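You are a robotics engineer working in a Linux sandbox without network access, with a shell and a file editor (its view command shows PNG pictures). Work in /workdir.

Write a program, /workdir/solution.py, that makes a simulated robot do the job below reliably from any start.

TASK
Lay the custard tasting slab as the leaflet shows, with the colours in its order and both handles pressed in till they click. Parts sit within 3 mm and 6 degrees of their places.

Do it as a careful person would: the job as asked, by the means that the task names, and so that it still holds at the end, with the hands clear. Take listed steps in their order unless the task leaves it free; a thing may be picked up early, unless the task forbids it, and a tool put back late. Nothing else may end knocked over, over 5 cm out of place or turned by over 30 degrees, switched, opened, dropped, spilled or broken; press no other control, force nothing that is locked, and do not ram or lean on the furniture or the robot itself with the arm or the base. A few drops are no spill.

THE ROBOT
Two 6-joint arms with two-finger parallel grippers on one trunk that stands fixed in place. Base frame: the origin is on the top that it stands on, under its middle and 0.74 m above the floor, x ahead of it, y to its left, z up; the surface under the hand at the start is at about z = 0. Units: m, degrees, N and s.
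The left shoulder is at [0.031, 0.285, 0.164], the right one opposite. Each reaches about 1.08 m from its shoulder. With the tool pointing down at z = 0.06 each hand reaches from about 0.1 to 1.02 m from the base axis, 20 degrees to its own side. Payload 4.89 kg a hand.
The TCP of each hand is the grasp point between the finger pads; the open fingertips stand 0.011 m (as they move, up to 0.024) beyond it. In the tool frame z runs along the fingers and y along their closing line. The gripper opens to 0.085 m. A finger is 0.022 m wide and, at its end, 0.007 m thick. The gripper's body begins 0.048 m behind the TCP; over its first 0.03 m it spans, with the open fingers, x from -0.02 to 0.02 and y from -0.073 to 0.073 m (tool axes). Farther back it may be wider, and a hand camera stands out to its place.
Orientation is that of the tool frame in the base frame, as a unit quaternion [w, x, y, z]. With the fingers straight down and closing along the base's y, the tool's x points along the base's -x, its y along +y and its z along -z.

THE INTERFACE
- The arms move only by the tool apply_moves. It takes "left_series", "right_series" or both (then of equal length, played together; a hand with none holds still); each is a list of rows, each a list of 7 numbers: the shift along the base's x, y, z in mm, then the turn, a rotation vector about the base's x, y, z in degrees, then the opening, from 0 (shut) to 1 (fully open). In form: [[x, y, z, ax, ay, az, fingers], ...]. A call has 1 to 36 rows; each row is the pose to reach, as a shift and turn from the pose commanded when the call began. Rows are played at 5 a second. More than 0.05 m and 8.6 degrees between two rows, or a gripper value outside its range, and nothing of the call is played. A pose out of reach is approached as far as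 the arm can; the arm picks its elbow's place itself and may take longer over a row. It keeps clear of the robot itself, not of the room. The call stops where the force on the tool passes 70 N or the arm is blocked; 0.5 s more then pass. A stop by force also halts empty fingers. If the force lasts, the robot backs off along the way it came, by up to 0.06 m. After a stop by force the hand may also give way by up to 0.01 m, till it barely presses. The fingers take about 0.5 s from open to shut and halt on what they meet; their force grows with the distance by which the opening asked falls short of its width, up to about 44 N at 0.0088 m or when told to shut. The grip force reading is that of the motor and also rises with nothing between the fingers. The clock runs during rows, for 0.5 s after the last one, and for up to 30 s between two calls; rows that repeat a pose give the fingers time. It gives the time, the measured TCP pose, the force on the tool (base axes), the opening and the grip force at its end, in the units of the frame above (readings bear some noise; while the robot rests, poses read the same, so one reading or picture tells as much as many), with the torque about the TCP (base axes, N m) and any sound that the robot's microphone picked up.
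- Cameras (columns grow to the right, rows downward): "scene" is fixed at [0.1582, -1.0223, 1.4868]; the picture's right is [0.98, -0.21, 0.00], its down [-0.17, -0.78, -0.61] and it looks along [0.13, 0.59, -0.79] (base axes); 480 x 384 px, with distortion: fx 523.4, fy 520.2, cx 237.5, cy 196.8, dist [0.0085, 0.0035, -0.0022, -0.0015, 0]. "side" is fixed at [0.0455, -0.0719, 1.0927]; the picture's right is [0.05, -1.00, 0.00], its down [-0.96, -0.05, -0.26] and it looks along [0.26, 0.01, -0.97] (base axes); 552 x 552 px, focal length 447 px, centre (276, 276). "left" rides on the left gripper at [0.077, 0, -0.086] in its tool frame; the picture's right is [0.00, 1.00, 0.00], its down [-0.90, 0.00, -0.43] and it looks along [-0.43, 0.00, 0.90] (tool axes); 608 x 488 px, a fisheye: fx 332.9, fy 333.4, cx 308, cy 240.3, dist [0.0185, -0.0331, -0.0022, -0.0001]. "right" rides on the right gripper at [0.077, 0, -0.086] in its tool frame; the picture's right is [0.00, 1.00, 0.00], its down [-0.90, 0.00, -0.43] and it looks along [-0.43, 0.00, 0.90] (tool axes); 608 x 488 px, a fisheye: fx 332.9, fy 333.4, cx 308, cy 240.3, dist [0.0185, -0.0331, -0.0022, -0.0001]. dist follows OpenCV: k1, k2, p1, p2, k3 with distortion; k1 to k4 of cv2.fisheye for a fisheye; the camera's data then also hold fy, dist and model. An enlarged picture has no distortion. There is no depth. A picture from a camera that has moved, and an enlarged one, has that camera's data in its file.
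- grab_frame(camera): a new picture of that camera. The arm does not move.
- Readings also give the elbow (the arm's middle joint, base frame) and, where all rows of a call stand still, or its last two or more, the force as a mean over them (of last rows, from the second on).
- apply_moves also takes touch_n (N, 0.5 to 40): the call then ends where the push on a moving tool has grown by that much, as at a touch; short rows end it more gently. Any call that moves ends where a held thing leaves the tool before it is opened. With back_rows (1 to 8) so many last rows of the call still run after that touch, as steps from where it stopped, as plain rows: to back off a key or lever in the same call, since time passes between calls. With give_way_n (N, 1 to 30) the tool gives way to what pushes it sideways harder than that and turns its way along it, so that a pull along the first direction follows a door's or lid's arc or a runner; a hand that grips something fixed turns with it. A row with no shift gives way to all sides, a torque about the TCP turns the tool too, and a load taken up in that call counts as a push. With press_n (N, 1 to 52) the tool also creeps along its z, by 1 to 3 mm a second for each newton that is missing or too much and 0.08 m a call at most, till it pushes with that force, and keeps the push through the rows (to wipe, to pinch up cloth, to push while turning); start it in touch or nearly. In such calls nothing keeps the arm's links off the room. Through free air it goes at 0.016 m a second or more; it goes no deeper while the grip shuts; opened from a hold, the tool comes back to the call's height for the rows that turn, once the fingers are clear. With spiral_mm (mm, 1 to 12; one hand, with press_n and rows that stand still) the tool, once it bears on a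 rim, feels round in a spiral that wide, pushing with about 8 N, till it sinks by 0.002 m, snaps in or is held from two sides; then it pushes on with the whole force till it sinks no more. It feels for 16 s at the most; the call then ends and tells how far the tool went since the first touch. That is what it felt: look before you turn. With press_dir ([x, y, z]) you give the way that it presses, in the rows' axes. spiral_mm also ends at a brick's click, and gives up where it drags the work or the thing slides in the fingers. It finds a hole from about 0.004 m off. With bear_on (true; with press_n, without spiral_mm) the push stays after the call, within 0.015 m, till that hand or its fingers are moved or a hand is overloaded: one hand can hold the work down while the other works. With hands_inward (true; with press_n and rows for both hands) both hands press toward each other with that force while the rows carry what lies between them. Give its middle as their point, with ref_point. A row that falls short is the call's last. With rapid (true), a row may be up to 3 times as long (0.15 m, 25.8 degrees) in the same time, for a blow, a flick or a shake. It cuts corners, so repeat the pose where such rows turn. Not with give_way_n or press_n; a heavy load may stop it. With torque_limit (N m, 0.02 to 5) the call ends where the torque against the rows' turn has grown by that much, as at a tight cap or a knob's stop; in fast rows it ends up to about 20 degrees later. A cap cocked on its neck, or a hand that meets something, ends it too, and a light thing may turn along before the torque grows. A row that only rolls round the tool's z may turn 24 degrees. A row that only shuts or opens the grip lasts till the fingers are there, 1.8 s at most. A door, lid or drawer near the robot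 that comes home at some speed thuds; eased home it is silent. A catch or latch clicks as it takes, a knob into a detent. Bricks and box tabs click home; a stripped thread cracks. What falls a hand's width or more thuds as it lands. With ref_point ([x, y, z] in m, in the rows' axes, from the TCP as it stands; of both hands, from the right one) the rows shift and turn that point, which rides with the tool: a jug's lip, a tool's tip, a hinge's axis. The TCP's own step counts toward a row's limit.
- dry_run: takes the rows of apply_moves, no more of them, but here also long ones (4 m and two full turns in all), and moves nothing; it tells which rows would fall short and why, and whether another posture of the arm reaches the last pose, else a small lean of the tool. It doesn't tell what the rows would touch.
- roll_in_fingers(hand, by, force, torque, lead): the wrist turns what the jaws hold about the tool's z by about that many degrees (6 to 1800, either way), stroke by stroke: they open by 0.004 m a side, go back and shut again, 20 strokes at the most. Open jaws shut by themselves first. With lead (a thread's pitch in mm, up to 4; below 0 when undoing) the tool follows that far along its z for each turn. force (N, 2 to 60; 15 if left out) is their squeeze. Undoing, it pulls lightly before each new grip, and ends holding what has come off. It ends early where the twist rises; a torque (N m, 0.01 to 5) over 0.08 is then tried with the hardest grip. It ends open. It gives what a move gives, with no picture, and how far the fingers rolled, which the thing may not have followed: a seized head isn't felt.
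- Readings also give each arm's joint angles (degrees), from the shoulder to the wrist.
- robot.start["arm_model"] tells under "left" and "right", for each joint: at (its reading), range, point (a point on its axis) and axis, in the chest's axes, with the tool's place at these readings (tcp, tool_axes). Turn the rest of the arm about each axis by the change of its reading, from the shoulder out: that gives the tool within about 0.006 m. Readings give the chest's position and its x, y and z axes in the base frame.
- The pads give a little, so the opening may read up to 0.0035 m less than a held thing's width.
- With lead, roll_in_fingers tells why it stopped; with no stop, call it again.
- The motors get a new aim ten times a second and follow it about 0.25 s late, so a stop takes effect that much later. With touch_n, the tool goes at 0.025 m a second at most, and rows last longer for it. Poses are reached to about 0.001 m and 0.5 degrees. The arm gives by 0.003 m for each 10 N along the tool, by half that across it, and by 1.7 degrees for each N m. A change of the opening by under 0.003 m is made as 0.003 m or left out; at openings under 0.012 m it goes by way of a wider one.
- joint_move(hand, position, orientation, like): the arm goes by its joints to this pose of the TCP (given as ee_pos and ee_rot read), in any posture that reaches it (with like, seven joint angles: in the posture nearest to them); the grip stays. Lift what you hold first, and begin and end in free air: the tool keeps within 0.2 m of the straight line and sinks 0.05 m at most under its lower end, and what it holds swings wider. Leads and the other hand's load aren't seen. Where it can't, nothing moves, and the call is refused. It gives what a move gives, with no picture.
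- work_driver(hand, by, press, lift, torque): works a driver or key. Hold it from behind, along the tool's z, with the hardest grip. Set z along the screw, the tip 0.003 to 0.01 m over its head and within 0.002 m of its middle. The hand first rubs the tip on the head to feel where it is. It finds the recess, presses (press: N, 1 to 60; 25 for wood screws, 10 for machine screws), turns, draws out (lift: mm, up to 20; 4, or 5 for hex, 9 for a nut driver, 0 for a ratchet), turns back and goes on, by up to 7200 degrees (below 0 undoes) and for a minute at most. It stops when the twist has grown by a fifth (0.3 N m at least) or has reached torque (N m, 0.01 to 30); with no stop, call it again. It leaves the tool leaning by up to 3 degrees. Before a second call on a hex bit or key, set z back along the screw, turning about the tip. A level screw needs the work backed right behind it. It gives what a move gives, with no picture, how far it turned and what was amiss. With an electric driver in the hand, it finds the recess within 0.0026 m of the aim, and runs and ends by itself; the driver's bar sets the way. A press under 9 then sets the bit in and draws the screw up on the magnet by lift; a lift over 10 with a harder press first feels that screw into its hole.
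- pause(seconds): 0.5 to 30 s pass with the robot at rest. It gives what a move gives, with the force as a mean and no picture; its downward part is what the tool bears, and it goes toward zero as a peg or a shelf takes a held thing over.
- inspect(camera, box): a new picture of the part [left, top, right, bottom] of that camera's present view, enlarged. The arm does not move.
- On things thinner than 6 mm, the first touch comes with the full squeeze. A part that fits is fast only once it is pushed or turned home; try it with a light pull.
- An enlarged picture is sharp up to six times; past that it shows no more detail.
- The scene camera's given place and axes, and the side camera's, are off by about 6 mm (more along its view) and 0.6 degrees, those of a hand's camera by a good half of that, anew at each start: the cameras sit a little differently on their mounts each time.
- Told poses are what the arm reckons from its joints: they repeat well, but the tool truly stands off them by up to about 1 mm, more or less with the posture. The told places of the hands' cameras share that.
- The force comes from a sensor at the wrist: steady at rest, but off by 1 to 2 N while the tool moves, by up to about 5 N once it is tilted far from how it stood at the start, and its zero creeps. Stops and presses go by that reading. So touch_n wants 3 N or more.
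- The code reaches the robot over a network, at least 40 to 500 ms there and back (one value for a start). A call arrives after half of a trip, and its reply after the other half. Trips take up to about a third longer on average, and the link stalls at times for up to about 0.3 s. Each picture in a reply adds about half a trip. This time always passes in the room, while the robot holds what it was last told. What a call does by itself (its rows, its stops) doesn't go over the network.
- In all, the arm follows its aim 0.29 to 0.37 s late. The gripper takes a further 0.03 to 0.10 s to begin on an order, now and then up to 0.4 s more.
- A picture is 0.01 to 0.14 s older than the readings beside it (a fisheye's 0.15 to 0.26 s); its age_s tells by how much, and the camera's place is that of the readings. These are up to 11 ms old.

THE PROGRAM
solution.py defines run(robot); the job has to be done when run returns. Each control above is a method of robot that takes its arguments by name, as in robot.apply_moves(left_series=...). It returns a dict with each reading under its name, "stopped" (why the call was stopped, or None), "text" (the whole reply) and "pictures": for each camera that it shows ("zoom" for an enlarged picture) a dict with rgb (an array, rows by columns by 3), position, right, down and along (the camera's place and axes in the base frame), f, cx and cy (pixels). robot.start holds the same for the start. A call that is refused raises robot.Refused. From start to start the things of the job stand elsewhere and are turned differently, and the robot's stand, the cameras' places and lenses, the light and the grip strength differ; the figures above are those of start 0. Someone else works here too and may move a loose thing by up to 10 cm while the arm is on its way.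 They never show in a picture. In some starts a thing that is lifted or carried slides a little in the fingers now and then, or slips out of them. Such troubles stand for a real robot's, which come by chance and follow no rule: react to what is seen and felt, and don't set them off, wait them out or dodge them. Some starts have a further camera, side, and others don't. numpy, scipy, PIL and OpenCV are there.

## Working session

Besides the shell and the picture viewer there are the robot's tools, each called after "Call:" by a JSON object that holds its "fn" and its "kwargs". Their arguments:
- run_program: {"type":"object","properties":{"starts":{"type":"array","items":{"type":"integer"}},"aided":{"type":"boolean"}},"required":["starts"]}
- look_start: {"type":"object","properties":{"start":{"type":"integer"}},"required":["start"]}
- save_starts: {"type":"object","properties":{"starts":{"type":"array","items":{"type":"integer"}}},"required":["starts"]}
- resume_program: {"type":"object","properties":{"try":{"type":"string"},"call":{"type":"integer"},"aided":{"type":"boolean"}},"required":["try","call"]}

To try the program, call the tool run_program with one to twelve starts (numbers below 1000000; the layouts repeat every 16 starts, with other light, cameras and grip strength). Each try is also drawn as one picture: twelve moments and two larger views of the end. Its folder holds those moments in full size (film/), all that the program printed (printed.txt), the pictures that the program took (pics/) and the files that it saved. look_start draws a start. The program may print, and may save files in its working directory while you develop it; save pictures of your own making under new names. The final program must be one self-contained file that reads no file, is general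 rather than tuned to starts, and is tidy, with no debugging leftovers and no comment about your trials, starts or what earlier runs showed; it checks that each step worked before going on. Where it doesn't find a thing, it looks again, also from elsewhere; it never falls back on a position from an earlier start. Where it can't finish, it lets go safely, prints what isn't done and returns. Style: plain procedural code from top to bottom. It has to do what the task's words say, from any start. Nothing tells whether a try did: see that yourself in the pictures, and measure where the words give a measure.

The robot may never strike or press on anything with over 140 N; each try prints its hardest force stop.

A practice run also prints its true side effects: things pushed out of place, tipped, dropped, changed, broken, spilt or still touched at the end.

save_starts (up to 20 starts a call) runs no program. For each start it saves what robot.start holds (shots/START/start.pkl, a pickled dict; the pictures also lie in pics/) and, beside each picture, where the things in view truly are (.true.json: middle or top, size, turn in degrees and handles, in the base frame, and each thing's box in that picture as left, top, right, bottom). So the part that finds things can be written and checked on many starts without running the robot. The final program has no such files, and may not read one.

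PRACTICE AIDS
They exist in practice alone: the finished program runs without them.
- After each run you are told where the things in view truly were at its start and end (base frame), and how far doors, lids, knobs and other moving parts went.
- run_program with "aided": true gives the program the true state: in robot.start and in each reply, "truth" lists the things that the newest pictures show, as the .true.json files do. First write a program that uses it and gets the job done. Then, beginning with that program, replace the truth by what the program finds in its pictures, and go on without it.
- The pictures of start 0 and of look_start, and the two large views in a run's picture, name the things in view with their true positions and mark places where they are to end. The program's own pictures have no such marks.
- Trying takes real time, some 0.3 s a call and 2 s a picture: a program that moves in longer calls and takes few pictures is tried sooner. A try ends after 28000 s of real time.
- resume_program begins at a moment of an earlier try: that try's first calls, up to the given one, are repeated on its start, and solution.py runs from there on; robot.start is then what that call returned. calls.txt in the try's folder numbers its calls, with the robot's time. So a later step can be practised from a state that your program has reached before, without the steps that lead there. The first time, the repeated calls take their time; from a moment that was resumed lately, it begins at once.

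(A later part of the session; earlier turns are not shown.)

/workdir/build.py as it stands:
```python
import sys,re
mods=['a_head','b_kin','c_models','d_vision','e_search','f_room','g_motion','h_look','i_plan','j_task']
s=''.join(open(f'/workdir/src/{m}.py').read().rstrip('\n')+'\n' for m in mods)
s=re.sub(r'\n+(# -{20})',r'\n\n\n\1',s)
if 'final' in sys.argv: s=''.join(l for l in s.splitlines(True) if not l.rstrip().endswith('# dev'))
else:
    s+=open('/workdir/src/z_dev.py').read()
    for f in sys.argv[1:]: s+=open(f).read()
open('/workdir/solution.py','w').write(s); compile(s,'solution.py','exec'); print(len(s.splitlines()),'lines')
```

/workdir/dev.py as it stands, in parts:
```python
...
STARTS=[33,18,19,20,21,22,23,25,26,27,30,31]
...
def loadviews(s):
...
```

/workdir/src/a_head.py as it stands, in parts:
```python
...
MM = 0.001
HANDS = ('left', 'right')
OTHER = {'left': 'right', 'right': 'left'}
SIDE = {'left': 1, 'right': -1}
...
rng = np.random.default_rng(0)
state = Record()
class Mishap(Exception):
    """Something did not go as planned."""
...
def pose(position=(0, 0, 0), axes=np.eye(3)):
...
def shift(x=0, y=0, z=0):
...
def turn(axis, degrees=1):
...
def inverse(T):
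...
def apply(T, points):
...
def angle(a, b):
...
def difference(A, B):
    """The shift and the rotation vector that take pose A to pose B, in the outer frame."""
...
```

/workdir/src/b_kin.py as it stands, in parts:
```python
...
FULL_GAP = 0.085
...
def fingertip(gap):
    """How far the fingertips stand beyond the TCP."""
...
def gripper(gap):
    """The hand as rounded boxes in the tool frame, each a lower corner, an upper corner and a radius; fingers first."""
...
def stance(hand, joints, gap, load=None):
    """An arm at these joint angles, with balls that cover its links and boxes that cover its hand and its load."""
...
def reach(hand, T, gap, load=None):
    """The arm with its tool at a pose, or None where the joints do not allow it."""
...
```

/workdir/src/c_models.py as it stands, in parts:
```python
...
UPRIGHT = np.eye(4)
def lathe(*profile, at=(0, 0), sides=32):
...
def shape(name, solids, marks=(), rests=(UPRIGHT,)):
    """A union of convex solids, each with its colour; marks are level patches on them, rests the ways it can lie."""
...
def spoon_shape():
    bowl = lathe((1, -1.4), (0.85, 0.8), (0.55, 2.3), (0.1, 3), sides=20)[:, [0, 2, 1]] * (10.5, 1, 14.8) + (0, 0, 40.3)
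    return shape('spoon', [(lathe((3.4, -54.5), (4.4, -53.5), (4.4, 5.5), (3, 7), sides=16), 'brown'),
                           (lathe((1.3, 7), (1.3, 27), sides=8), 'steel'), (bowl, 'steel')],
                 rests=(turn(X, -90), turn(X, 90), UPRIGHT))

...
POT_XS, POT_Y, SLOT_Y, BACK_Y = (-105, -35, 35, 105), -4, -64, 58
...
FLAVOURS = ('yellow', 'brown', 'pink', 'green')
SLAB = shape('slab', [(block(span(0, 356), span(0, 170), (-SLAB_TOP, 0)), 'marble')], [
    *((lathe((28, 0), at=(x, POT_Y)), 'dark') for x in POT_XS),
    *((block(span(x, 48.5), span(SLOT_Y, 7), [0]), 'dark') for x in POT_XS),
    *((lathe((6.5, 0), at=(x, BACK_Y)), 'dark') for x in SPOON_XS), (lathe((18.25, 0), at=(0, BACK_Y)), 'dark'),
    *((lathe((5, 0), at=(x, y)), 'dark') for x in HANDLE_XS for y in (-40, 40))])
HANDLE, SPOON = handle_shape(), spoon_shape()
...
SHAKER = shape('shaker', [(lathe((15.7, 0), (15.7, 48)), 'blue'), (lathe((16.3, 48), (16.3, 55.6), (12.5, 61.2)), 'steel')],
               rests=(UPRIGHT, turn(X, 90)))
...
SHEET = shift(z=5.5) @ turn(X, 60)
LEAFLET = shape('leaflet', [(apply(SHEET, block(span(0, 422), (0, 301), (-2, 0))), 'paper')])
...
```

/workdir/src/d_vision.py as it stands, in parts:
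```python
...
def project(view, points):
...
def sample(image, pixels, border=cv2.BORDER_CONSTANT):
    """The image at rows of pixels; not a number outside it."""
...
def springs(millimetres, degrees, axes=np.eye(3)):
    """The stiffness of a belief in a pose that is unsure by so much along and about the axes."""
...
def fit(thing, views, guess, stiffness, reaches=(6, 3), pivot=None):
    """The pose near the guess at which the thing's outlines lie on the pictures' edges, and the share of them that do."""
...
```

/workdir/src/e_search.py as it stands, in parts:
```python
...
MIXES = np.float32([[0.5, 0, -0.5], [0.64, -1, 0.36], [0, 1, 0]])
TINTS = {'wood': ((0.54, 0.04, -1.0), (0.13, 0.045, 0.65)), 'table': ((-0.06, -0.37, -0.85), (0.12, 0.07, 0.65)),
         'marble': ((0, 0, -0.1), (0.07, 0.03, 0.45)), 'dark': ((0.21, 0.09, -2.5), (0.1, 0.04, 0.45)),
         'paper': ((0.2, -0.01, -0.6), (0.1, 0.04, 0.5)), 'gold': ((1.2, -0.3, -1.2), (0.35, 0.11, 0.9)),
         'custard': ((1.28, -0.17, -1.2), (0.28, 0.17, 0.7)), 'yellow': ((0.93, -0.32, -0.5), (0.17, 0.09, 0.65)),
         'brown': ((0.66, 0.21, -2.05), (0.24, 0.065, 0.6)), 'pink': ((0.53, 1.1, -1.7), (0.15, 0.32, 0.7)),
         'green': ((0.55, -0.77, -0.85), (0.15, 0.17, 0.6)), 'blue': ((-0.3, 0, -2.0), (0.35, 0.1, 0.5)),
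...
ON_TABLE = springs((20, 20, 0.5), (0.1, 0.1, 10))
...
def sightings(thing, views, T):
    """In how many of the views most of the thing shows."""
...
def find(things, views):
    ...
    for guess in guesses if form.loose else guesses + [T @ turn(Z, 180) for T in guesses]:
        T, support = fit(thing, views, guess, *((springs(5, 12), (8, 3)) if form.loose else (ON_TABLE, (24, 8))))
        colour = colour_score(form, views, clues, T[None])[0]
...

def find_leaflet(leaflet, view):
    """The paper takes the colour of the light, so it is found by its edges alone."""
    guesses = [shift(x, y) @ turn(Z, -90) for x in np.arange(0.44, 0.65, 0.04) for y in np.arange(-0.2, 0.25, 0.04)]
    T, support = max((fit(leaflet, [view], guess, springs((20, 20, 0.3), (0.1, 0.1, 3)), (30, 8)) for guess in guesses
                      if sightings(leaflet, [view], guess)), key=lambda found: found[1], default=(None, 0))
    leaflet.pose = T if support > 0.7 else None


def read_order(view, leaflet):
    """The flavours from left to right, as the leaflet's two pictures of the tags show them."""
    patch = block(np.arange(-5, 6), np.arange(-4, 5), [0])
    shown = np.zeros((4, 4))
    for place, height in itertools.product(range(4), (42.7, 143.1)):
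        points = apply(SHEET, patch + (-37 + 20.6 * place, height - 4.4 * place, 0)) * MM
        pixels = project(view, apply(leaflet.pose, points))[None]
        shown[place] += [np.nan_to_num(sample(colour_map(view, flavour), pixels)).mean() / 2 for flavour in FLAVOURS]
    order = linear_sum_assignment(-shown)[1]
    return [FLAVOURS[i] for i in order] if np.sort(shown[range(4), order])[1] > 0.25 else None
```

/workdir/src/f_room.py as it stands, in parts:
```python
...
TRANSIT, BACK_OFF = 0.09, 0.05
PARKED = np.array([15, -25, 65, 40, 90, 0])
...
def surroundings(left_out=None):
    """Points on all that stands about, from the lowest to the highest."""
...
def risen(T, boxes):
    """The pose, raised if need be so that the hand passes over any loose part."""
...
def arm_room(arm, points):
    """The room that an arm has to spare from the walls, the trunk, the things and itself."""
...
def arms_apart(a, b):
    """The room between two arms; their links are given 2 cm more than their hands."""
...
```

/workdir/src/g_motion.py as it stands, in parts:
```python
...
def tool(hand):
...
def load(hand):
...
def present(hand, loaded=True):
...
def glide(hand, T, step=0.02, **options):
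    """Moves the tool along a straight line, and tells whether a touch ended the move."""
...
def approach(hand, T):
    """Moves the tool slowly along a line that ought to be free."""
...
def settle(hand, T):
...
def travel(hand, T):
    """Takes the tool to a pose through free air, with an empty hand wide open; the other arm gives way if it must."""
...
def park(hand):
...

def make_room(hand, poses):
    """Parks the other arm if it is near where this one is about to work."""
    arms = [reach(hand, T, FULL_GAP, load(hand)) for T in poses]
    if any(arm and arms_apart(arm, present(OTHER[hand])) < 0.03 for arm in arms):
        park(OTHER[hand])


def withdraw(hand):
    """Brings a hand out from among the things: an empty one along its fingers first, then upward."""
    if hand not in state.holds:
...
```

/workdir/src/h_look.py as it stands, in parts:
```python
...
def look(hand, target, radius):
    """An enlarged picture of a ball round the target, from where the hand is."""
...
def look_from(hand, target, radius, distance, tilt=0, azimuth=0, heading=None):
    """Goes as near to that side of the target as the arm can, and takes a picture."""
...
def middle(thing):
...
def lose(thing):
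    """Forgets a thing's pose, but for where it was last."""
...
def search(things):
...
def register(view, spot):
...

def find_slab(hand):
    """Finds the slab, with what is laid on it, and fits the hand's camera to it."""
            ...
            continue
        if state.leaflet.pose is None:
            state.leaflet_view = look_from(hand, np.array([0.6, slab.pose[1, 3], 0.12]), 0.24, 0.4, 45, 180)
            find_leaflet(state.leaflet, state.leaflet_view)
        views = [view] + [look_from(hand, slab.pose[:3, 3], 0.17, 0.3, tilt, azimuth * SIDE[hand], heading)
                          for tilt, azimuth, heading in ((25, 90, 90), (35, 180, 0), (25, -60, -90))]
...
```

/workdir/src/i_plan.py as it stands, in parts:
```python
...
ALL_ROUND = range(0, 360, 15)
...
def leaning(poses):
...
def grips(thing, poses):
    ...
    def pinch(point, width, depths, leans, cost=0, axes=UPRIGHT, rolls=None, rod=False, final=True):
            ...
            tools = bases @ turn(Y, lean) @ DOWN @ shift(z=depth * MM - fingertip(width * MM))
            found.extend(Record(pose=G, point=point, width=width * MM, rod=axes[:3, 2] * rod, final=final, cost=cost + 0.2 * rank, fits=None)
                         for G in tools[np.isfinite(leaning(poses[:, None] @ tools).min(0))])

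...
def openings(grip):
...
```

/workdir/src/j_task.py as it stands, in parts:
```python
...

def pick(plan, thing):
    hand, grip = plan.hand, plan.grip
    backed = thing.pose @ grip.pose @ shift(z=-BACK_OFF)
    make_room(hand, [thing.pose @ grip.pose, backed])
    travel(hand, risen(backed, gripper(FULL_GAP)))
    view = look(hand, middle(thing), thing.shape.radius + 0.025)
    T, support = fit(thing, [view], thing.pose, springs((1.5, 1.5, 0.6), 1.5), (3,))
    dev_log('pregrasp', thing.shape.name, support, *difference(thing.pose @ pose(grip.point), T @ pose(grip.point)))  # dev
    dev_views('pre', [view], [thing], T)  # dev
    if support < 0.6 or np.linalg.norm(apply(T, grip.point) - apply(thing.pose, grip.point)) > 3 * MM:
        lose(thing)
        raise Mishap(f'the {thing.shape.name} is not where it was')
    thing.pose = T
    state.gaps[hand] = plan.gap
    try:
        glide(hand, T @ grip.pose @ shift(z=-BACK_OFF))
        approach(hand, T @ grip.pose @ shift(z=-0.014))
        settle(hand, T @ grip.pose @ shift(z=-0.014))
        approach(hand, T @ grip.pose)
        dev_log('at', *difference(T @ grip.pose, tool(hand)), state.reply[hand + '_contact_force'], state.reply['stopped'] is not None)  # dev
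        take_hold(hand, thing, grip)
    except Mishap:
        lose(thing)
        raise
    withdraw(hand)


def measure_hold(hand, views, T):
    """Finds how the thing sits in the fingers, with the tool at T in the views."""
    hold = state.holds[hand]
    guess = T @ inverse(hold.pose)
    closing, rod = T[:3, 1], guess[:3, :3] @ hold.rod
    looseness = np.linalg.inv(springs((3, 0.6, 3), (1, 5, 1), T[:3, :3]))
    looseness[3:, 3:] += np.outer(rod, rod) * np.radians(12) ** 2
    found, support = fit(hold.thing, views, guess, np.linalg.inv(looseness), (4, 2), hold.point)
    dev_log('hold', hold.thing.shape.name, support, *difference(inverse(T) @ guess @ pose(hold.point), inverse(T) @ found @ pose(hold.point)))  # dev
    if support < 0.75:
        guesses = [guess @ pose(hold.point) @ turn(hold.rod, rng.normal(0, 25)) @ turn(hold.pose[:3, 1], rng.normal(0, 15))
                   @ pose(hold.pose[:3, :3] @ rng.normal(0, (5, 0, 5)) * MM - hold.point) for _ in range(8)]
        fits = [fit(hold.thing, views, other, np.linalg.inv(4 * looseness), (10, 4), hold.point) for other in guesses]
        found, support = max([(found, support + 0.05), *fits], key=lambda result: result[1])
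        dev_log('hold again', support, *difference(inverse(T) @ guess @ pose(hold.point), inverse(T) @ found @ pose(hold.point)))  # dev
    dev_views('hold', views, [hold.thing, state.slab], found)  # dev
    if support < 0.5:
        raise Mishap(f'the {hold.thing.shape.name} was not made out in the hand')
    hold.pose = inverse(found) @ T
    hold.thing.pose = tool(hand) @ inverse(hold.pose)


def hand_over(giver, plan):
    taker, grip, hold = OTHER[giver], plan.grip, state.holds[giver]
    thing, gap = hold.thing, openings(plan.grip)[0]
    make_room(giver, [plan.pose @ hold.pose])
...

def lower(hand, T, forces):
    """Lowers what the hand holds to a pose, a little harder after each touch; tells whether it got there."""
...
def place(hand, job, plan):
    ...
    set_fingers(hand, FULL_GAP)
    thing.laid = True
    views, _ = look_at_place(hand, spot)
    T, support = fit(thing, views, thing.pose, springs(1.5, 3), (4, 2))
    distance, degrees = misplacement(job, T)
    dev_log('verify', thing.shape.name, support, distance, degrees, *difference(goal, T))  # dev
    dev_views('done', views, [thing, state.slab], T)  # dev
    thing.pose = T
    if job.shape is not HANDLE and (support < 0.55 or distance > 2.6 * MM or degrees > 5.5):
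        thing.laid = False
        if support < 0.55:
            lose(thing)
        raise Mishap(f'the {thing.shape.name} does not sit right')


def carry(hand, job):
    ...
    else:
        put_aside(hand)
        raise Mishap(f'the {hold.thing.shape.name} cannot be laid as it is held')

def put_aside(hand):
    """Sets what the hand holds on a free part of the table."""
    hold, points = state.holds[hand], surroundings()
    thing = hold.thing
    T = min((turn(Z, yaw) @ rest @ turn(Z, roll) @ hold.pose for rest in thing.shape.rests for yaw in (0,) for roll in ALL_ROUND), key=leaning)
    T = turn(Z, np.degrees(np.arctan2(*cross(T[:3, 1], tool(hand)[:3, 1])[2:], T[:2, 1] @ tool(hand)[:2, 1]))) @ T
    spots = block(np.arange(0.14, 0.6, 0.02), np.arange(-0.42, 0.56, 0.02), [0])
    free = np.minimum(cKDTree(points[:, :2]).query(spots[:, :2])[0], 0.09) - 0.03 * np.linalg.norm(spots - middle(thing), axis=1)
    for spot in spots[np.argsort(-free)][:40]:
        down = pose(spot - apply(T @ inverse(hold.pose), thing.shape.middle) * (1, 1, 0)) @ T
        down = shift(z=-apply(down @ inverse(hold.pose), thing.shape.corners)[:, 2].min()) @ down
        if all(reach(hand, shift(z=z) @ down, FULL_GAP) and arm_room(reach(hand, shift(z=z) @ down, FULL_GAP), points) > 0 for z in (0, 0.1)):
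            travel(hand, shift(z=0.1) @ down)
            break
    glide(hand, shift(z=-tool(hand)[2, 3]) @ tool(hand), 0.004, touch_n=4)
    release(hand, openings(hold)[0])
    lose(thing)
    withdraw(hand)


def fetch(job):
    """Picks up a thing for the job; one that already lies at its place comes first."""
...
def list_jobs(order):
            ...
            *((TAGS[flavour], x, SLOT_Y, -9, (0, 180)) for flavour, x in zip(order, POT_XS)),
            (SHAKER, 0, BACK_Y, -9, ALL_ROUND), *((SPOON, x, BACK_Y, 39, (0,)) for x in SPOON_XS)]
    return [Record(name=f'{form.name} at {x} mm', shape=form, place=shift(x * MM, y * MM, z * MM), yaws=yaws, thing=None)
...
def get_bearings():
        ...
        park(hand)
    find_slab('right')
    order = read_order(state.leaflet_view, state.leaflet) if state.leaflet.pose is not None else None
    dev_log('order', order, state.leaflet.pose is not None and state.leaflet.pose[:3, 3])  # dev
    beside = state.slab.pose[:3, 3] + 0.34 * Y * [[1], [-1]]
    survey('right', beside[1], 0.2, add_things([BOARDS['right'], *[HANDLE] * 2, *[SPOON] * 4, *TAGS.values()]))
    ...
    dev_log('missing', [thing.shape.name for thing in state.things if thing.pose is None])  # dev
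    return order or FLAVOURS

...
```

View /workdir/v/m.png

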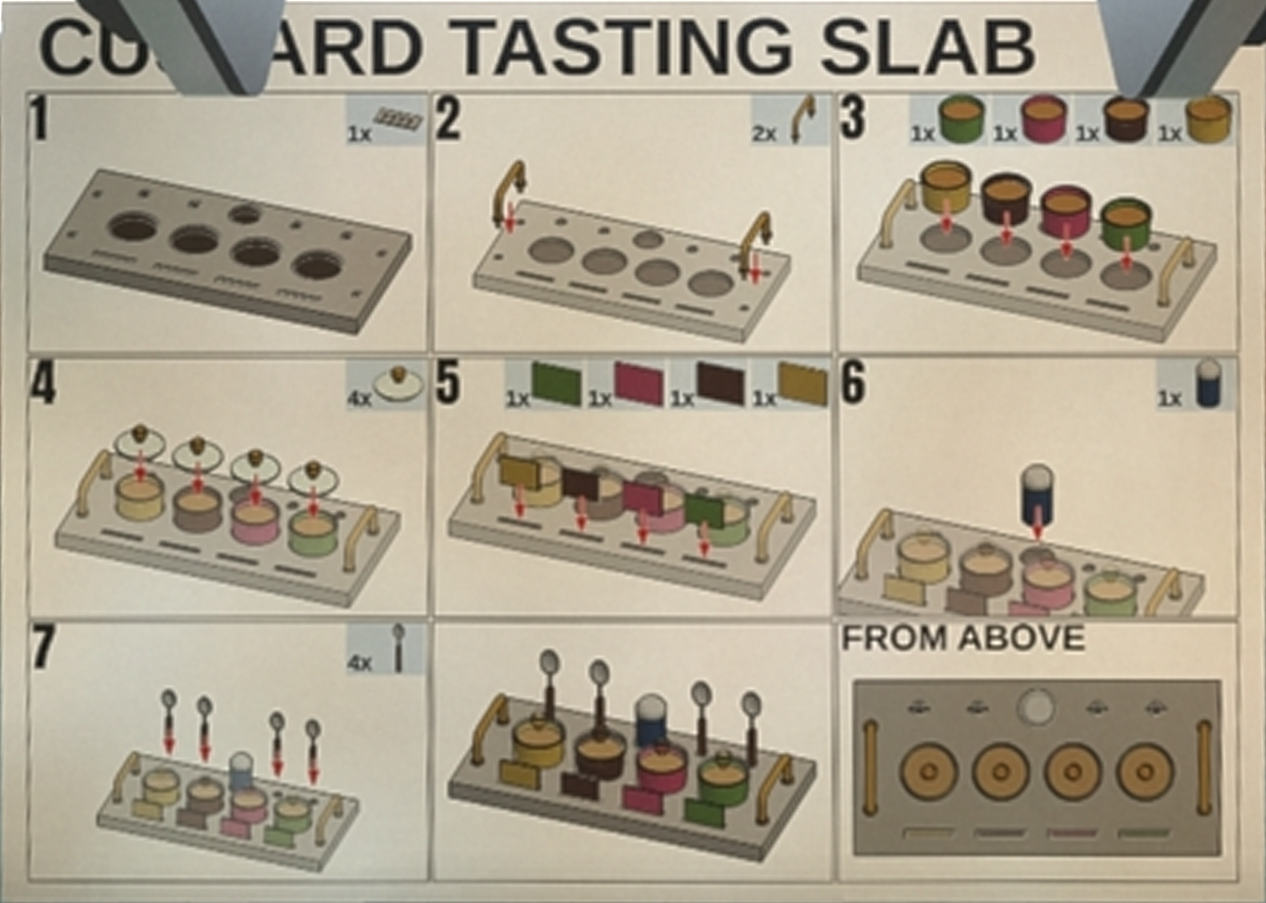

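```bash
cd /workdir && cp -r src src_bak2 && python - <<'E'
import re
def sub(f,a,b):
    s=open(f).read(); assert s.count(a)==1,(f,a,s.count(a)); open(f,'w').write(s.replace(a,b))
sub('src/c_models.py','''    bowl = lathe((1, -1.4), (0.85, 0.8), (0.55, 2.3), (0.1, 3), sides=20)[:, [0, 2, 1]] * (10.5, 1, 14.8) + (0, 0, 40.3)
    return shape('spoon', [(lathe((3.4, -54.5), (4.4, -53.5), (4.4, 5.5), (3, 7), sides=16), 'brown'),
                           (lathe((1.3, 7), (1.3, 27), sides=8), 'steel'), (bowl, 'steel')],
                 rests=(turn(X, -90), turn(X, 90), UPRIGHT))''','''    bowl = lathe((1, -1.2), (1, -0.6), (0.8, 0.7), (0.5, 2), (0.15, 2.7), sides=24)[:, [0, 2, 1]] * (10.5, 1, 15.1) + (0, 0, 40.9)
    return shape('spoon', [(lathe((3.4, -54.5), (4.4, -53.5), (4.4, 4.9), (3, 7.3), sides=16), 'brown'),
                           (lathe((1.6, 7.3), (1.6, 27.5), sides=8), 'steel'), (bowl, 'steel')], rests=(turn(X, -90), UPRIGHT))''')
s=open('src/e_search.py').read()
s=s[:s.index('def find_leaflet')]+'''def find_leaflet(leaflet, view):
    """The paper takes the colour of the light, so it is found by its edges alone."""
    guesses = [shift(x, y) @ turn(Z, -90) for x in np.arange(0.44, 0.65, 0.04) for y in np.arange(-0.2, 0.25, 0.04)]
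    found = []
    for guess in guesses:
        if sightings(leaflet, [view], guess):
            T, support = fit(leaflet, [view], guess, springs((20, 20, 3), (0.5, 0.5, 3)), (30, 8))
            shown = (np.abs(project(view, apply(T, LEAFLET.skin)) - view.light.shape[0] / 2) < view.light.shape[0] / 2).all(1)
            found.append((support * shown.mean(), T))
    merit, T = max(found, key=lambda entry: entry[0], default=(0, None))
    leaflet.pose = T if merit > 0.7 else None


def read_order(view, leaflet):
    """The flavours from left to right, as the leaflet's two pictures of the tags show them; None if they are unclear."""
    patch = block(np.arange(-4, 5), np.arange(-3, 4), [0])
    shown = np.zeros((4, 3))
    for place, height in itertools.product(range(4), (42.7, 143.1)):
        points = apply(SHEET, patch + (-37.5 + 20.5 * place, height - 4.3 * place, 0)) * MM
        light = sample(view.light, project(view, apply(leaflet.pose, points))[None], cv2.BORDER_REPLICATE)[0]
        shown[place] += MIXES @ np.log(np.median(light, axis=0) + 0.003)
    tints = np.array([TINTS[flavour][0] for flavour in FLAVOURS])
    likeness = (shown - shown.mean(0)) / shown.std(0) @ ((tints - tints.mean(0)) / tints.std(0)).T / 12
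    order = linear_sum_assignment(-likeness)[1]
    dev_log('leaflet', likeness[range(4), order].sum(), order, leaflet.pose[:3, 3])  # dev
    return [FLAVOURS[i] for i in order] if likeness[range(4), order].sum() > 0.8 else None
'''
open('src/e_search.py','w').write(s)
E
cat >> dev.py <<'E'
def dev_log(*a): print('   log',*[np.round(x,3) if isinstance(x,(float,np.ndarray,np.floating)) else x for x in a])
def dev_views(*a,**k): pass
E
cat > t27.py <<'E'
exec(open('t26.py').read().split("if __name__")[0])
state.things=[]; state.mount={h:np.eye(4) for h in HANDS}; state.white={h:np.zeros(3) for h in HANDS}
views=[zoomview('runs/012_start16/pics/008_zoom','right',None)]+[loadviews(s)[12] for s in STARTS]
for v in views:
    lf=Record(shape=LEAFLET,pose=None); t0=time.time(); find_leaflet(lf,v)
    print(round(time.time()-t0,1),None if lf.pose is None else (difference(np.eye(4),lf.pose)[1].round(1),read_order(v,lf)))
E
OMP_NUM_THREADS=1 OPENBLAS_NUM_THREADS=1 python t27.py
cat > t28.py <<'E'
exec(open('t23.py').read())
R='runs/012_start16/'
for n,flip in (('055_hold',0),('060_hold',1),('064_hold',1),('069_hold',1),('056_hold',0),('057_hold',0),('061_hold',1),('065_hold',1),('066_hold',1),('070_hold',1),('058_done',0),('062_done',1),('067_done',1),('071_done',1)):
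    d,V,t=loadp(R+n+'_spoon.pkl'); T0=d['T']@turn(Z,180*flip); out=[]
    for a in (-30,-15,0,15,30,180):
        T,q=fit(t,V,T0@turn(Z,a),springs(2,(3,3,12),T0[:3,:3]),(4,2)); r=difference(np.eye(4),inverse(T0@turn(Z,180*(a==180)))@T)[1]
        out.append('%5.1f:%.2f'%(r[2],q))
        if a==0: tip=(apply(T,(0,0,-.0545))-apply(d['T'],(0,0,-.0545)))*1000
    print(n,*out,tip.round(1))
E
OMP_NUM_THREADS=1 OPENBLAS_NUM_THREADS=1 python t28.py
```

```text
   log leaflet 0.93 [0 1 2 3] [0.537 0.069 0.002]
1.0 (array([  0.1,   0.1, -90. ]), ['yellow', 'brown', 'pink', 'green'])
   log leaflet 0.94 [0 1 2 3] [ 0.535  0.076 -0.005]
1.1 (array([  0.2,   0.4, -89.7]), ['yellow', 'brown', 'pink', 'green'])
   log leaflet 0.934 [0 1 2 3] [ 0.534  0.073 -0.003]
1.1 (array([ -0.3,   0.2, -89.9]), ['yellow', 'brown', 'pink', 'green'])
   log leaflet 0.935 [0 1 2 3] [0.541 0.072 0.001]
1.1 (array([ -0.2,  -0.1, -89.7]), ['yellow', 'brown', 'pink', 'green'])
   log leaflet 0.943 [0 1 2 3] [ 0.489  0.065 -0.004]
1.1 (array([ -0.3,  -0.2, -90. ]), ['yellow', 'brown', 'pink', 'green'])
   log leaflet 0.94 [0 1 2 3] [0.535 0.07  0.004]
1.1 (array([  0.4,   0.2, -90. ]), ['yellow', 'brown', 'pink', 'green'])
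   log leaflet 0.934 [0 1 2 3] [ 0.541  0.022 -0.001]
1.2 (array([ -0. ,   0.2, -89.8]), ['yellow', 'brown', 'pink', 'green'])
   log leaflet 0.928 [0 1 2 3] [0.539 0.075 0.001]
1.1 (array([  0.2,   0.2, -90. ]), ['yellow', 'brown', 'pink', 'green'])
   log leaflet 0.908 [0 1 2 3] [ 0.535  0.071 -0.001]
1.1 (array([ -0.3,   0.3, -89.9]), ['yellow', 'brown', 'pink', 'green'])
   log leaflet 0.899 [0 1 2 3] [ 0.537 -0.028 -0.001]
1.1 (array([ -0.1,   0. , -90.2]), ['yellow', 'brown', 'pink', 'green'])
   log leaflet 0.919 [0 1 2 3] [0.535 0.02  0.   ]
1.1 (array([ -0.2,  -0.1, -90. ]), ['yellow', 'brown', 'pink', 'green'])
   log leaflet 0.927 [0 1 2 3] [0.534 0.061 0.002]
1.1 (array([ -0.2,  -0.2, -90.2]), ['yellow', 'brown', 'pink', 'green'])
   log leaflet 0.93 [0 1 2 3] [ 0.534  0.074 -0.004]
1.1 (array([ -0.7,  -0.1, -90. ]), ['yellow', 'brown', 'pink', 'green'])
055_hold -24.1:0.89 -23.8:0.87  -6.5:0.81  -0.8:0.84  19.8:0.80   2.8:0.82 [-0.   0.7 -0.2]
060_hold  -4.1:0.86  -2.8:0.82  -2.5:0.79  -1.9:0.85  15.3:0.78  -1.7:0.89 [ 0.3 -1.4  0.4]
064_hold  -3.2:0.92  -2.5:0.94  -1.9:0.93  -1.4:0.93   8.4:0.86  -2.5:0.85 [ 0.3 -1.7  0.5]
069_hold  -3.3:0.94  -2.6:0.95  -2.2:0.94  -1.9:0.92  14.7:0.84  -2.3:0.88 [ 0.2 -1.1  0.3]
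056_hold -25.5:0.87 -10.5:0.89  -6.3:0.84  -4.3:0.89  36.1:0.85  -7.5:0.87 [ 0.  -0.1  0.1]
057_hold -26.3:0.84 -10.4:0.89  -7.2:0.85   2.1:0.81  29.5:0.88   4.8:0.86 [-0.  -0.4  0.1]
061_hold -28.0:0.82  -9.7:0.90  -1.7:0.90   2.4:0.89  35.4:0.84   2.2:0.83 [0.3 0.4 0.9]
065_hold -33.2:0.84 -10.6:0.89  -4.3:0.91  26.9:0.88  29.6:0.86  -0.4:0.82 [ 0.5 -0.8  0.5]
066_hold -25.5:0.88 -15.2:0.88  -2.8:0.87   2.1:0.87  30.7:0.82   2.2:0.79 [ 0.7 -0.5  0.5]
070_hold -33.9:0.90 -15.5:0.90  -2.3:0.90  -1.2:0.88  33.2:0.86   4.3:0.78 [-0.1  0.9 -0.6]
058_done  -2.1:0.95  -1.7:0.94  -1.7:0.96  27.0:0.87  28.2:0.90   1.5:0.89 [ 0.2 -0.9 -0.7]
062_done  -2.6:0.95  -2.4:0.95  -2.2:0.97  -2.0:0.97  33.7:0.85  -3.1:0.89 [0.2 1.6 0.5]
067_done  -4.4:0.97  -4.3:0.96  -4.2:0.96  -4.0:0.97  38.6:0.84  -4.8:0.86 [ 0.9 -0.5  0.2]
071_done  -2.7:0.96  -2.5:0.96  -2.4:0.97  -2.3:0.97  33.0:0.82  -3.0:0.85 [0.2 1.7 0.3]
```

```bash
cd /workdir && cat > ed.py <<'E'
def sub(f,a,b):
    f='/workdir/src/'+f+'.py'; s=open(f).read(); assert s.count(a)==1,(f,a,s.count(a)); open(f,'w').write(s.replace(a,b))
def redef(f,name,new):
    import re
    f='/workdir/src/'+f+'.py'; s=open(f).read()
    m=re.search(r'^def '+name+r'\(.*?(?=^\S|\Z)',s,re.S|re.M); 
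    i=m.start(); j=re.search(r'\n(?=[^\s#]|# -----)|\Z',s[i:]).start()+i
    open(f,'w').write(s[:i]+(new.strip('\n')+'\n\n\n' if new else '')+s[j:].lstrip('\n'))
E
python - <<'E'
from ed import *
sub('h_look','''        if state.leaflet.pose is None:
            state.leaflet_view = look_from(hand, np.array([0.6, slab.pose[1, 3], 0.12]), 0.24, 0.4, 45, 180)
            find_leaflet(state.leaflet, state.leaflet_view)
''','')
sub('h_look','def find_slab(hand):','''def read_leaflet(hand):
    """Finds the leaflet at the back of the table and gives the order of the flavours."""
    for y, distance, tilt in ((0.03, 0.42, 45), (-0.08, 0.46, 35), (0.14, 0.46, 35), (0.03, 0.5, 55)):
        view = look_from(hand, np.array([0.6, y, 0.12]), 0.27, distance, tilt, 180, heading=0)
        find_leaflet(state.leaflet, view)
        order = state.leaflet.pose is not None and read_order(view, state.leaflet)
        dev_views('leaflet', [view], [state.leaflet])  # dev
        if order:
            return order
    raise Mishap('the leaflet could not be read')


def find_slab(hand):''')
redef('g_motion','make_room','''
def make_room(hand, poses):
    """Parks the other arm if it is near where this one is about to work, or would be shut in by it."""
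    other = present(OTHER[hand])
    retreat = [stance(other.hand, joints, FULL_GAP) for joints in np.linspace(other.joints, PARKED, 6)[:-1]]
    arms = filter(None, [reach(hand, T, FULL_GAP, load(hand)) for T in poses])
    if any(arms_apart(arm, other) < 0.03 for arm in arms for other in retreat):
        park(OTHER[hand])
''')
sub('i_plan','''            found.extend(Record(pose=G, point=point, width=width * MM, rod=axes[:3, 2] * rod, final=final, cost=cost + 0.2 * rank, fits=None)
''','''            rolls_about = axes[:3, 2] * (rod and 50 < lean % 180 < 130)
            found.extend(Record(pose=G, point=point, width=width * MM, rod=rolls_about, final=final, cost=cost + 0.2 * rank, fits=None)
''')
redef('j_task','pick','''
def pick(plan, thing):
    """Stops with the fingertips just over the thing, checks its pose there and takes it."""
    hand, grip = plan.hand, plan.grip
    backed = thing.pose @ grip.pose @ shift(z=-BACK_OFF)
    over = shift(z=max(apply(inverse(grip.pose), thing.shape.corners)[:, 2].min() - fingertip(plan.gap) - 4 * MM, -BACK_OFF))
    make_room(hand, [thing.pose @ grip.pose, backed])
    travel(hand, risen(backed, gripper(FULL_GAP)))
    state.gaps[hand] = plan.gap
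    try:
        glide(hand, backed)
        approach(hand, thing.pose @ grip.pose @ over)
        view = look(hand, middle(thing), thing.shape.radius + 0.02)
        T, support = fit(thing, [view], thing.pose, springs((1.5, 1.5, 0.6), 1.5), (3,))
        dev_log('pregrasp', thing.shape.name, support, *difference(thing.pose @ pose(grip.point), T @ pose(grip.point)))  # dev
        dev_views('pre', [view], [thing], T)  # dev
        if support < 0.6 or np.linalg.norm(apply(T, grip.point) - apply(thing.pose, grip.point)) > 3 * MM:
            raise Mishap(f'the {thing.shape.name} is not where it was')
        thing.pose = T
        settle(hand, T @ grip.pose @ over)
        approach(hand, T @ grip.pose)
        dev_log('at', *difference(T @ grip.pose, tool(hand)), state.reply[hand + '_contact_force'], state.reply['stopped'] is not None)  # dev
        take_hold(hand, thing, grip)
    except Mishap:
        lose(thing)
        raise
    withdraw(hand)
''')
redef('j_task','measure_hold','''
def measure_hold(hand, views, T):
    """Finds how the thing sits in the fingers, with the tool at T in the views."""
    hold = state.holds[hand]
    guess = T @ inverse(hold.pose)
    rod = guess[:3, :3] @ hold.rod
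    looseness = np.linalg.inv(springs((3, 0.6, 3), (1, 5, 1), T[:3, :3]))
    looseness[3:, 3:] += np.outer(rod, rod) * np.radians(12) ** 2

    def attempt(roll, pitch=0, slide=(0, 0, 0), wider=1):
        moved = pose(hold.point) @ turn(hold.rod, roll) @ turn(hold.pose[:3, 1], pitch) @ pose(hold.pose[:3, :3] @ slide - hold.point)
        return fit(hold.thing, views, guess @ moved, np.linalg.inv(wider ** 2 * looseness), (4 * wider, 2 * wider), hold.point)

    found, support = max((attempt(roll) for roll in ((0, -20, 20) if rod.any() else (0,))), key=lambda result: result[1])
    dev_log('hold', hold.thing.shape.name, support, *difference(inverse(T) @ guess @ pose(hold.point), inverse(T) @ found @ pose(hold.point)))  # dev
    if support < 0.75:
        others = [attempt(rng.normal(0, 25), rng.normal(0, 15), rng.normal(0, (5, 0, 5)) * MM, 2) for _ in range(8)]
        found, support = max([(found, support + 0.05), *others], key=lambda result: result[1])
        dev_log('hold again', support, *difference(inverse(T) @ guess @ pose(hold.point), inverse(T) @ found @ pose(hold.point)))  # dev
    dev_views('hold', views, [hold.thing, state.slab], found)  # dev
    if support < 0.5:
        raise Mishap(f'the {hold.thing.shape.name} was not made out in the hand')
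    hold.pose = inverse(found) @ T
    hold.thing.pose = tool(hand) @ inverse(hold.pose)
''')
sub('j_task','''    thing.laid = True
    views, _ = look_at_place(hand, spot)
    T, support = fit(thing, views, thing.pose, springs(1.5, 3), (4, 2))
    distance, degrees = misplacement(job, T)
    dev_log('verify', thing.shape.name, support, distance, degrees, *difference(goal, T))  # dev
    dev_views('done', views, [thing, state.slab], T)  # dev
    thing.pose = T
    if job.shape is not HANDLE and (support < 0.55 or distance > 2.6 * MM or degrees > 5.5):
        thing.laid = False
        if support < 0.55:
            lose(thing)
        raise Mishap(f'the {thing.shape.name} does not sit right')
''','''    thing.laid = True
    views, _ = look_at_place(hand, spot)
    check_laid(job, views)
    dev_views('done', views, [thing, state.slab])  # dev
    if not thing.laid:
        raise Mishap(f'the {thing.shape.name} does not sit right')
''')
sub('j_task','def lower(hand, T, forces):','''def check_laid(job, views):
    """Measures a laid thing, and takes it as not laid if it is out of its place."""
    thing = job.thing
    yaws = (0, -15, 15, 180) if job.shape is SPOON else (0,)
    fits = [fit(thing, views, thing.pose @ turn(Z, yaw), springs(1.5, (3, 3, 8)), (4, 2)) for yaw in yaws]
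    thing.pose, support = max(fits, key=lambda result: result[1] - 0.04 * (angle(result[0][:3, 0], thing.pose[:3, 0]) > 90))
    distance, degrees = misplacement(job, thing.pose)
    dev_log('verify', thing.shape.name, [f[1] for f in fits], distance, degrees, *difference(min(seats(job), key=lambda goal: angle(goal[:3, 0], thing.pose[:3, 0])), thing.pose))  # dev
    thing.laid = job.shape is HANDLE or (support > 0.55 and distance < 2.6 * MM and degrees < 4.8)
    if not thing.laid and support <= 0.55:
        lose(thing)


def lower(hand, T, forces):''')
sub('j_task','(SPOON, x, BACK_Y, 39, (0,))','(SPOON, x, BACK_Y, 38.2, (0,))')
sub('j_task','(SHAKER, 0, BACK_Y, -9, ALL_ROUND)','(SHAKER, 0, BACK_Y, -8.4, ALL_ROUND)')
sub('j_task','''    find_slab('right')
    order = read_order(state.leaflet_view, state.leaflet) if state.leaflet.pose is not None else None
    dev_log('order', order, state.leaflet.pose is not None and state.leaflet.pose[:3, 3])  # dev
''','''    order = read_leaflet('right')
    find_slab('right')
''')
sub('j_task','return order or FLAVOURS','return order')
redef('j_task','put_aside','''
def put_aside(hand):
    """Sets what the hand holds on a free part of the table, in a way that it can rest."""
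    hold, points = state.holds[hand], surroundings()
    thing = hold.thing
    resting = min((rest @ turn(Z, roll) for rest in thing.shape.rests for roll in ALL_ROUND), key=lambda T: leaning(T @ hold.pose))
    resting = shift(*-apply(resting, thing.shape.middle)[:2], -apply(resting, thing.shape.corners)[:, 2].min()) @ resting
    spots = block(np.arange(0.14, 0.6, 0.02), np.arange(-0.42, 0.56, 0.02), [0])
    crowding = 0.03 * np.linalg.norm(spots - middle(thing), axis=1) - np.minimum(cKDTree(points[:, :2]).query(spots[:, :2])[0], 0.09)
    downs = [pose(spot) @ turn(Z, yaw) @ resting @ hold.pose for spot in spots[np.argsort(crowding)[:60]] for yaw in range(0, 360, 45)]
    for T in downs:
        arms = [reach(hand, shift(z=z) @ T, FULL_GAP) for z in (0, 0.12)]
        if all(arm and arm_room(arm, points) > 0 and abs(arm.joints[5]) < 100 for arm in arms):
            make_room(hand, [T])
            travel(hand, shift(z=0.12) @ T)
            break
    glide(hand, shift(z=-tool(hand)[2, 3]) @ tool(hand), 0.004, touch_n=4)
    release(hand, openings(hold)[0])
    lose(thing)
    withdraw(hand)
''')
redef('j_task','run','''
def inspect_slab(jobs):
    """Looks over the finished slab from both ends, to see that no part has been disturbed."""
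    for hand in HANDS:
        spot = state.slab.pose[:3, 3] + 0.08 * SIDE[hand] * Y
        near = [job for job in jobs if (middle(job.thing) - state.slab.pose[:3, 3])[1] * SIDE[hand] > 0]
        views = [look_from(hand, spot + 0.02 * Z, 0.125, 0.27, 40, azimuth * SIDE[hand]) for azimuth in (180, 110, 50)]
        for view in views:
            register(view, spot)
        for job in near:
            check_laid(job, views)
        dev_views('final', views, state.things)  # dev


def run(robot):
    vars(state).update(robot=robot, reply=robot.start, things=[], holds={}, white={}, clicks=0, walls=np.array([0.63, 0.6]),
                       mount={hand: np.eye(4) for hand in HANDS}, gaps={hand: FULL_GAP for hand in HANDS})
    jobs = list_jobs(FLAVOURS)
    try:
        jobs = list_jobs(get_bearings())
        for job in jobs:
            dev_log('JOB', job.name)  # dev
            lay(job)
        inspect_slab(jobs)
        for job in jobs:
            lay(job)
    except Mishap as mishap:
        print(f'Stopping: {mishap}')
    try:
        clear_away()
        for hand in list(state.holds):
            put_aside(hand)
        for hand in HANDS:
            park(hand)
    except Mishap as mishap:
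        print(f'The hands could not be put away: {mishap}')
    undone = [job.name for job in jobs if job.thing is None or not job.thing.laid]
    print('Not done: ' + ', '.join(undone) if undone else 'The slab is laid.')
''')
sub('e_search',"(ON_TABLE, (24, 8))","(ON_TABLE, (40, 24, 8) if form is not SLAB else (24, 8))")
E
python build.py; cp found.pkl found_old.pkl; OMP_NUM_THREADS=1 OPENBLAS_NUM_THREADS=1 python t8.py 2>&1 | cut -c1-330; python mont.py v/m.png 4 0.6 v/l26.png v/l27.png v/l30.png v/l19.png v/r26.png v/r27.png v/r30.png v/r21.png
```

```text
1682 lines
33 12s  bod[84|45] hae[98 95|47] spn[92 93 93 94|67] yeg[92|47] brg[93|33] pig[99|] grg[87|] bod[94|62] yet[97|] brt[88|70] pit[95|] grt[91|39] lid[100 97 99 98|55] shr[85|47]
18 12s  bod[86|46] hae[98 98|61] spn[91 87 87 82|70] yeg[91|52] brg[75|55] pig[97|51] grg[98|] bod[89|59] yet[97|] brt[85|] pit[94|] grt[96|34] lid[98 99 97 95|] shr[87|45]
19 13s  bod[85|57] hae[97 97|70] spn[87 94 95 92|76] yeg[92|46] brg[87|51] pig[97|] grg[97|56] bod[93|60] yet[98|] brt[90|42] pit[96|50] grt[93|] lid[99 98 95 96|] shr[90|62]
20 12s  bod[84|55] hae[97 99|56] spn[93 92 91 92|75] yeg[93|49] brg[90|62] pig[100|33] grg[82|58] bod[91|58] yet[96|] brt[90|] pit[97|40] grt[92|] lid[100 100 99 96|] shr[88|50]
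21 13s  bod[85|52] hae[98 97|57] spn[92 93 93 93|67] yeg[99|49] brg[95|47] pig[99|55] grg[95|56] bod[94|29] yet[97|] brt[91|73] pit[97|50] grt[94|] lid[99 94 96 95|] shr[86|52]
22 12s  bod[85|51] hae[97 95|54] spn[94 92 91 94|72] yeg[98|53] brg[82|] pig[98|] grg[99|] bod[90|36] yet[98|] brt[92|74] pit[96|] grt[90|] lid[99 98 97 91|32] shr[84|40]
23 12s  bod[86|44] hae[98 99|50] spn[91 94 92 91|75] yeg[90|46] brg[80|45] pig[98|] grg[92|] bod[92|58] yet[97|] brt[88|46] pit[95|49] grt[92|] lid[98 100 96 99|59] shr[83|55]
25 12s  bod[84|45] hae[97 96|61] spn[91 92 94 88|77] yeg[97|50] brg[88|46] pig[100|] grg[99|60] bod[90|59] yet[96|] brt[84|65] pit[94|42] grt[93|] lid[99 99 96 94|] shr[94|63]
26 12s  bod[85|61] hae[94 98|59] spn[92 94 93 95|83] yeg[97|45] brg[90|45] pig[97|44] grg[94|] bod[87|31] yet[94|] brt[89|65] pit[91|42] grt[93|34] lid[96 96 96 94|43] shr[82|54]
27 12s  bod[83|63] hae[98 97|59] spn[93 92 94 91|81] yeg[86|47] brg[78|56] pig[92|] grg[89|] bod[91|58] yet[94|] brt[76|74] pit[95|] grt[94|35] lid[97 100 98 97|] shr[84|65]
30 11s  bod[83|45] hae[98 98|60] spn[93 93 91 90|72] yeg[89|] brg[86|46] pig[96|] grg[88|] bod[93|41] yet[99|] brt[85|69] pit[93|51] grt[94|] lid[99 99 98 98|] !!!shr[|75]
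31 11s  bod[85|56] hae[94 97|48] spn[88 94 95 91|63] yeg[95|46] brg[92|51] pig[97|] grg[97|50] bod[93|59] yet[93|] brt[89|74] pit[94|] grt[92|47] lid[97 96 95 98|] shr[80|]
```

View /workdir/v/m.png

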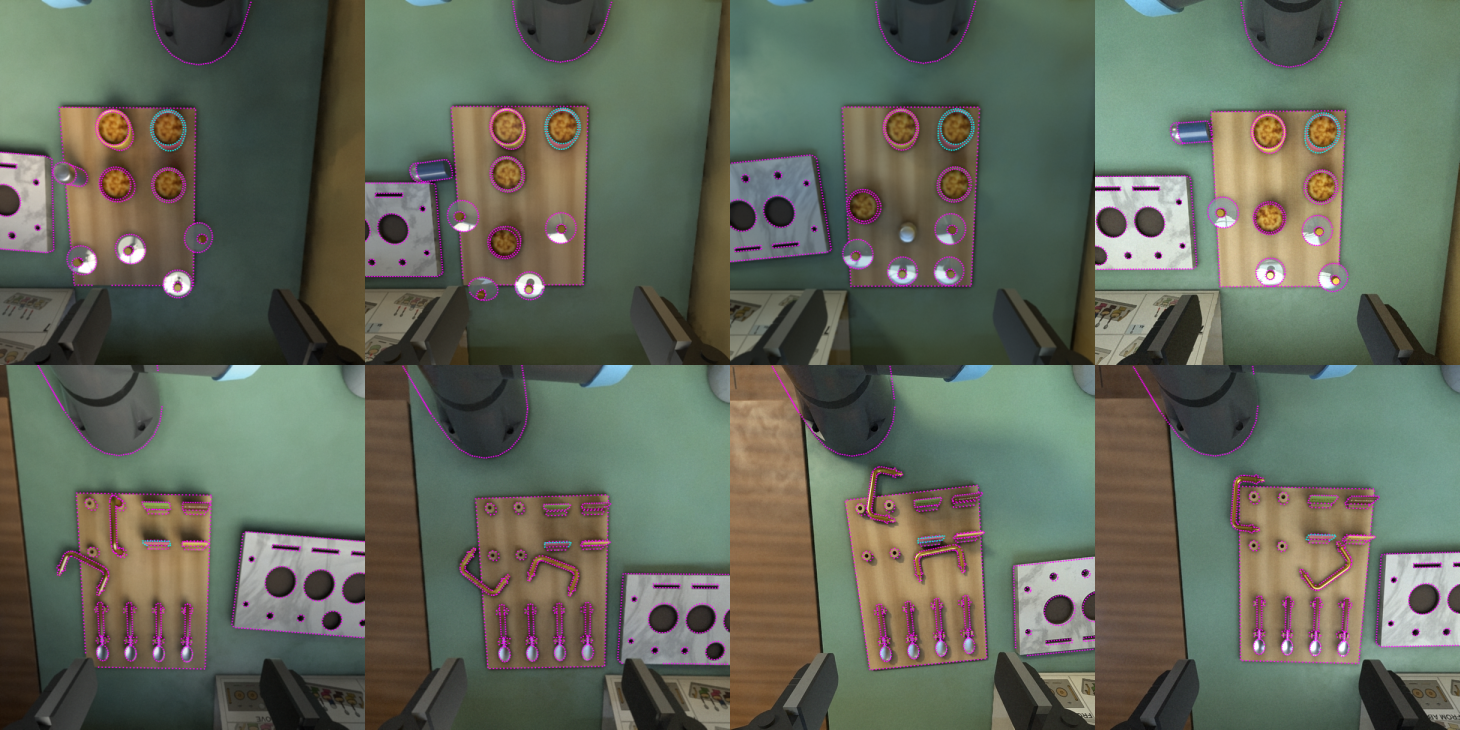

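```bash
cd /workdir && (python -m pyflakes solution.py || true) 2>&1 | head; cat > chk.py <<'E'
import ast,builtins,sys,symtable
src=open('/workdir/solution.py').read(); top=symtable.symtable(src,'s','exec'); g={s.get_name() for s in top.get_symbols() if s.is_assigned() or s.is_imported() or s.is_namespace()}
used=set()
def walk(t):
    for s in t.get_symbols():
        if s.is_referenced() and (t is top or s.is_global()):
            used.add(s.get_name())
            if s.get_name() not in g and not hasattr(builtins,s.get_name()): print('undefined',s.get_name(),'in',t.get_name())
    for c in t.get_children(): walk(c)
walk(top); print('unused',g-used)
E
python chk.py
```

```text
python3.13: No module named pyflakes
unused {'run'}
```

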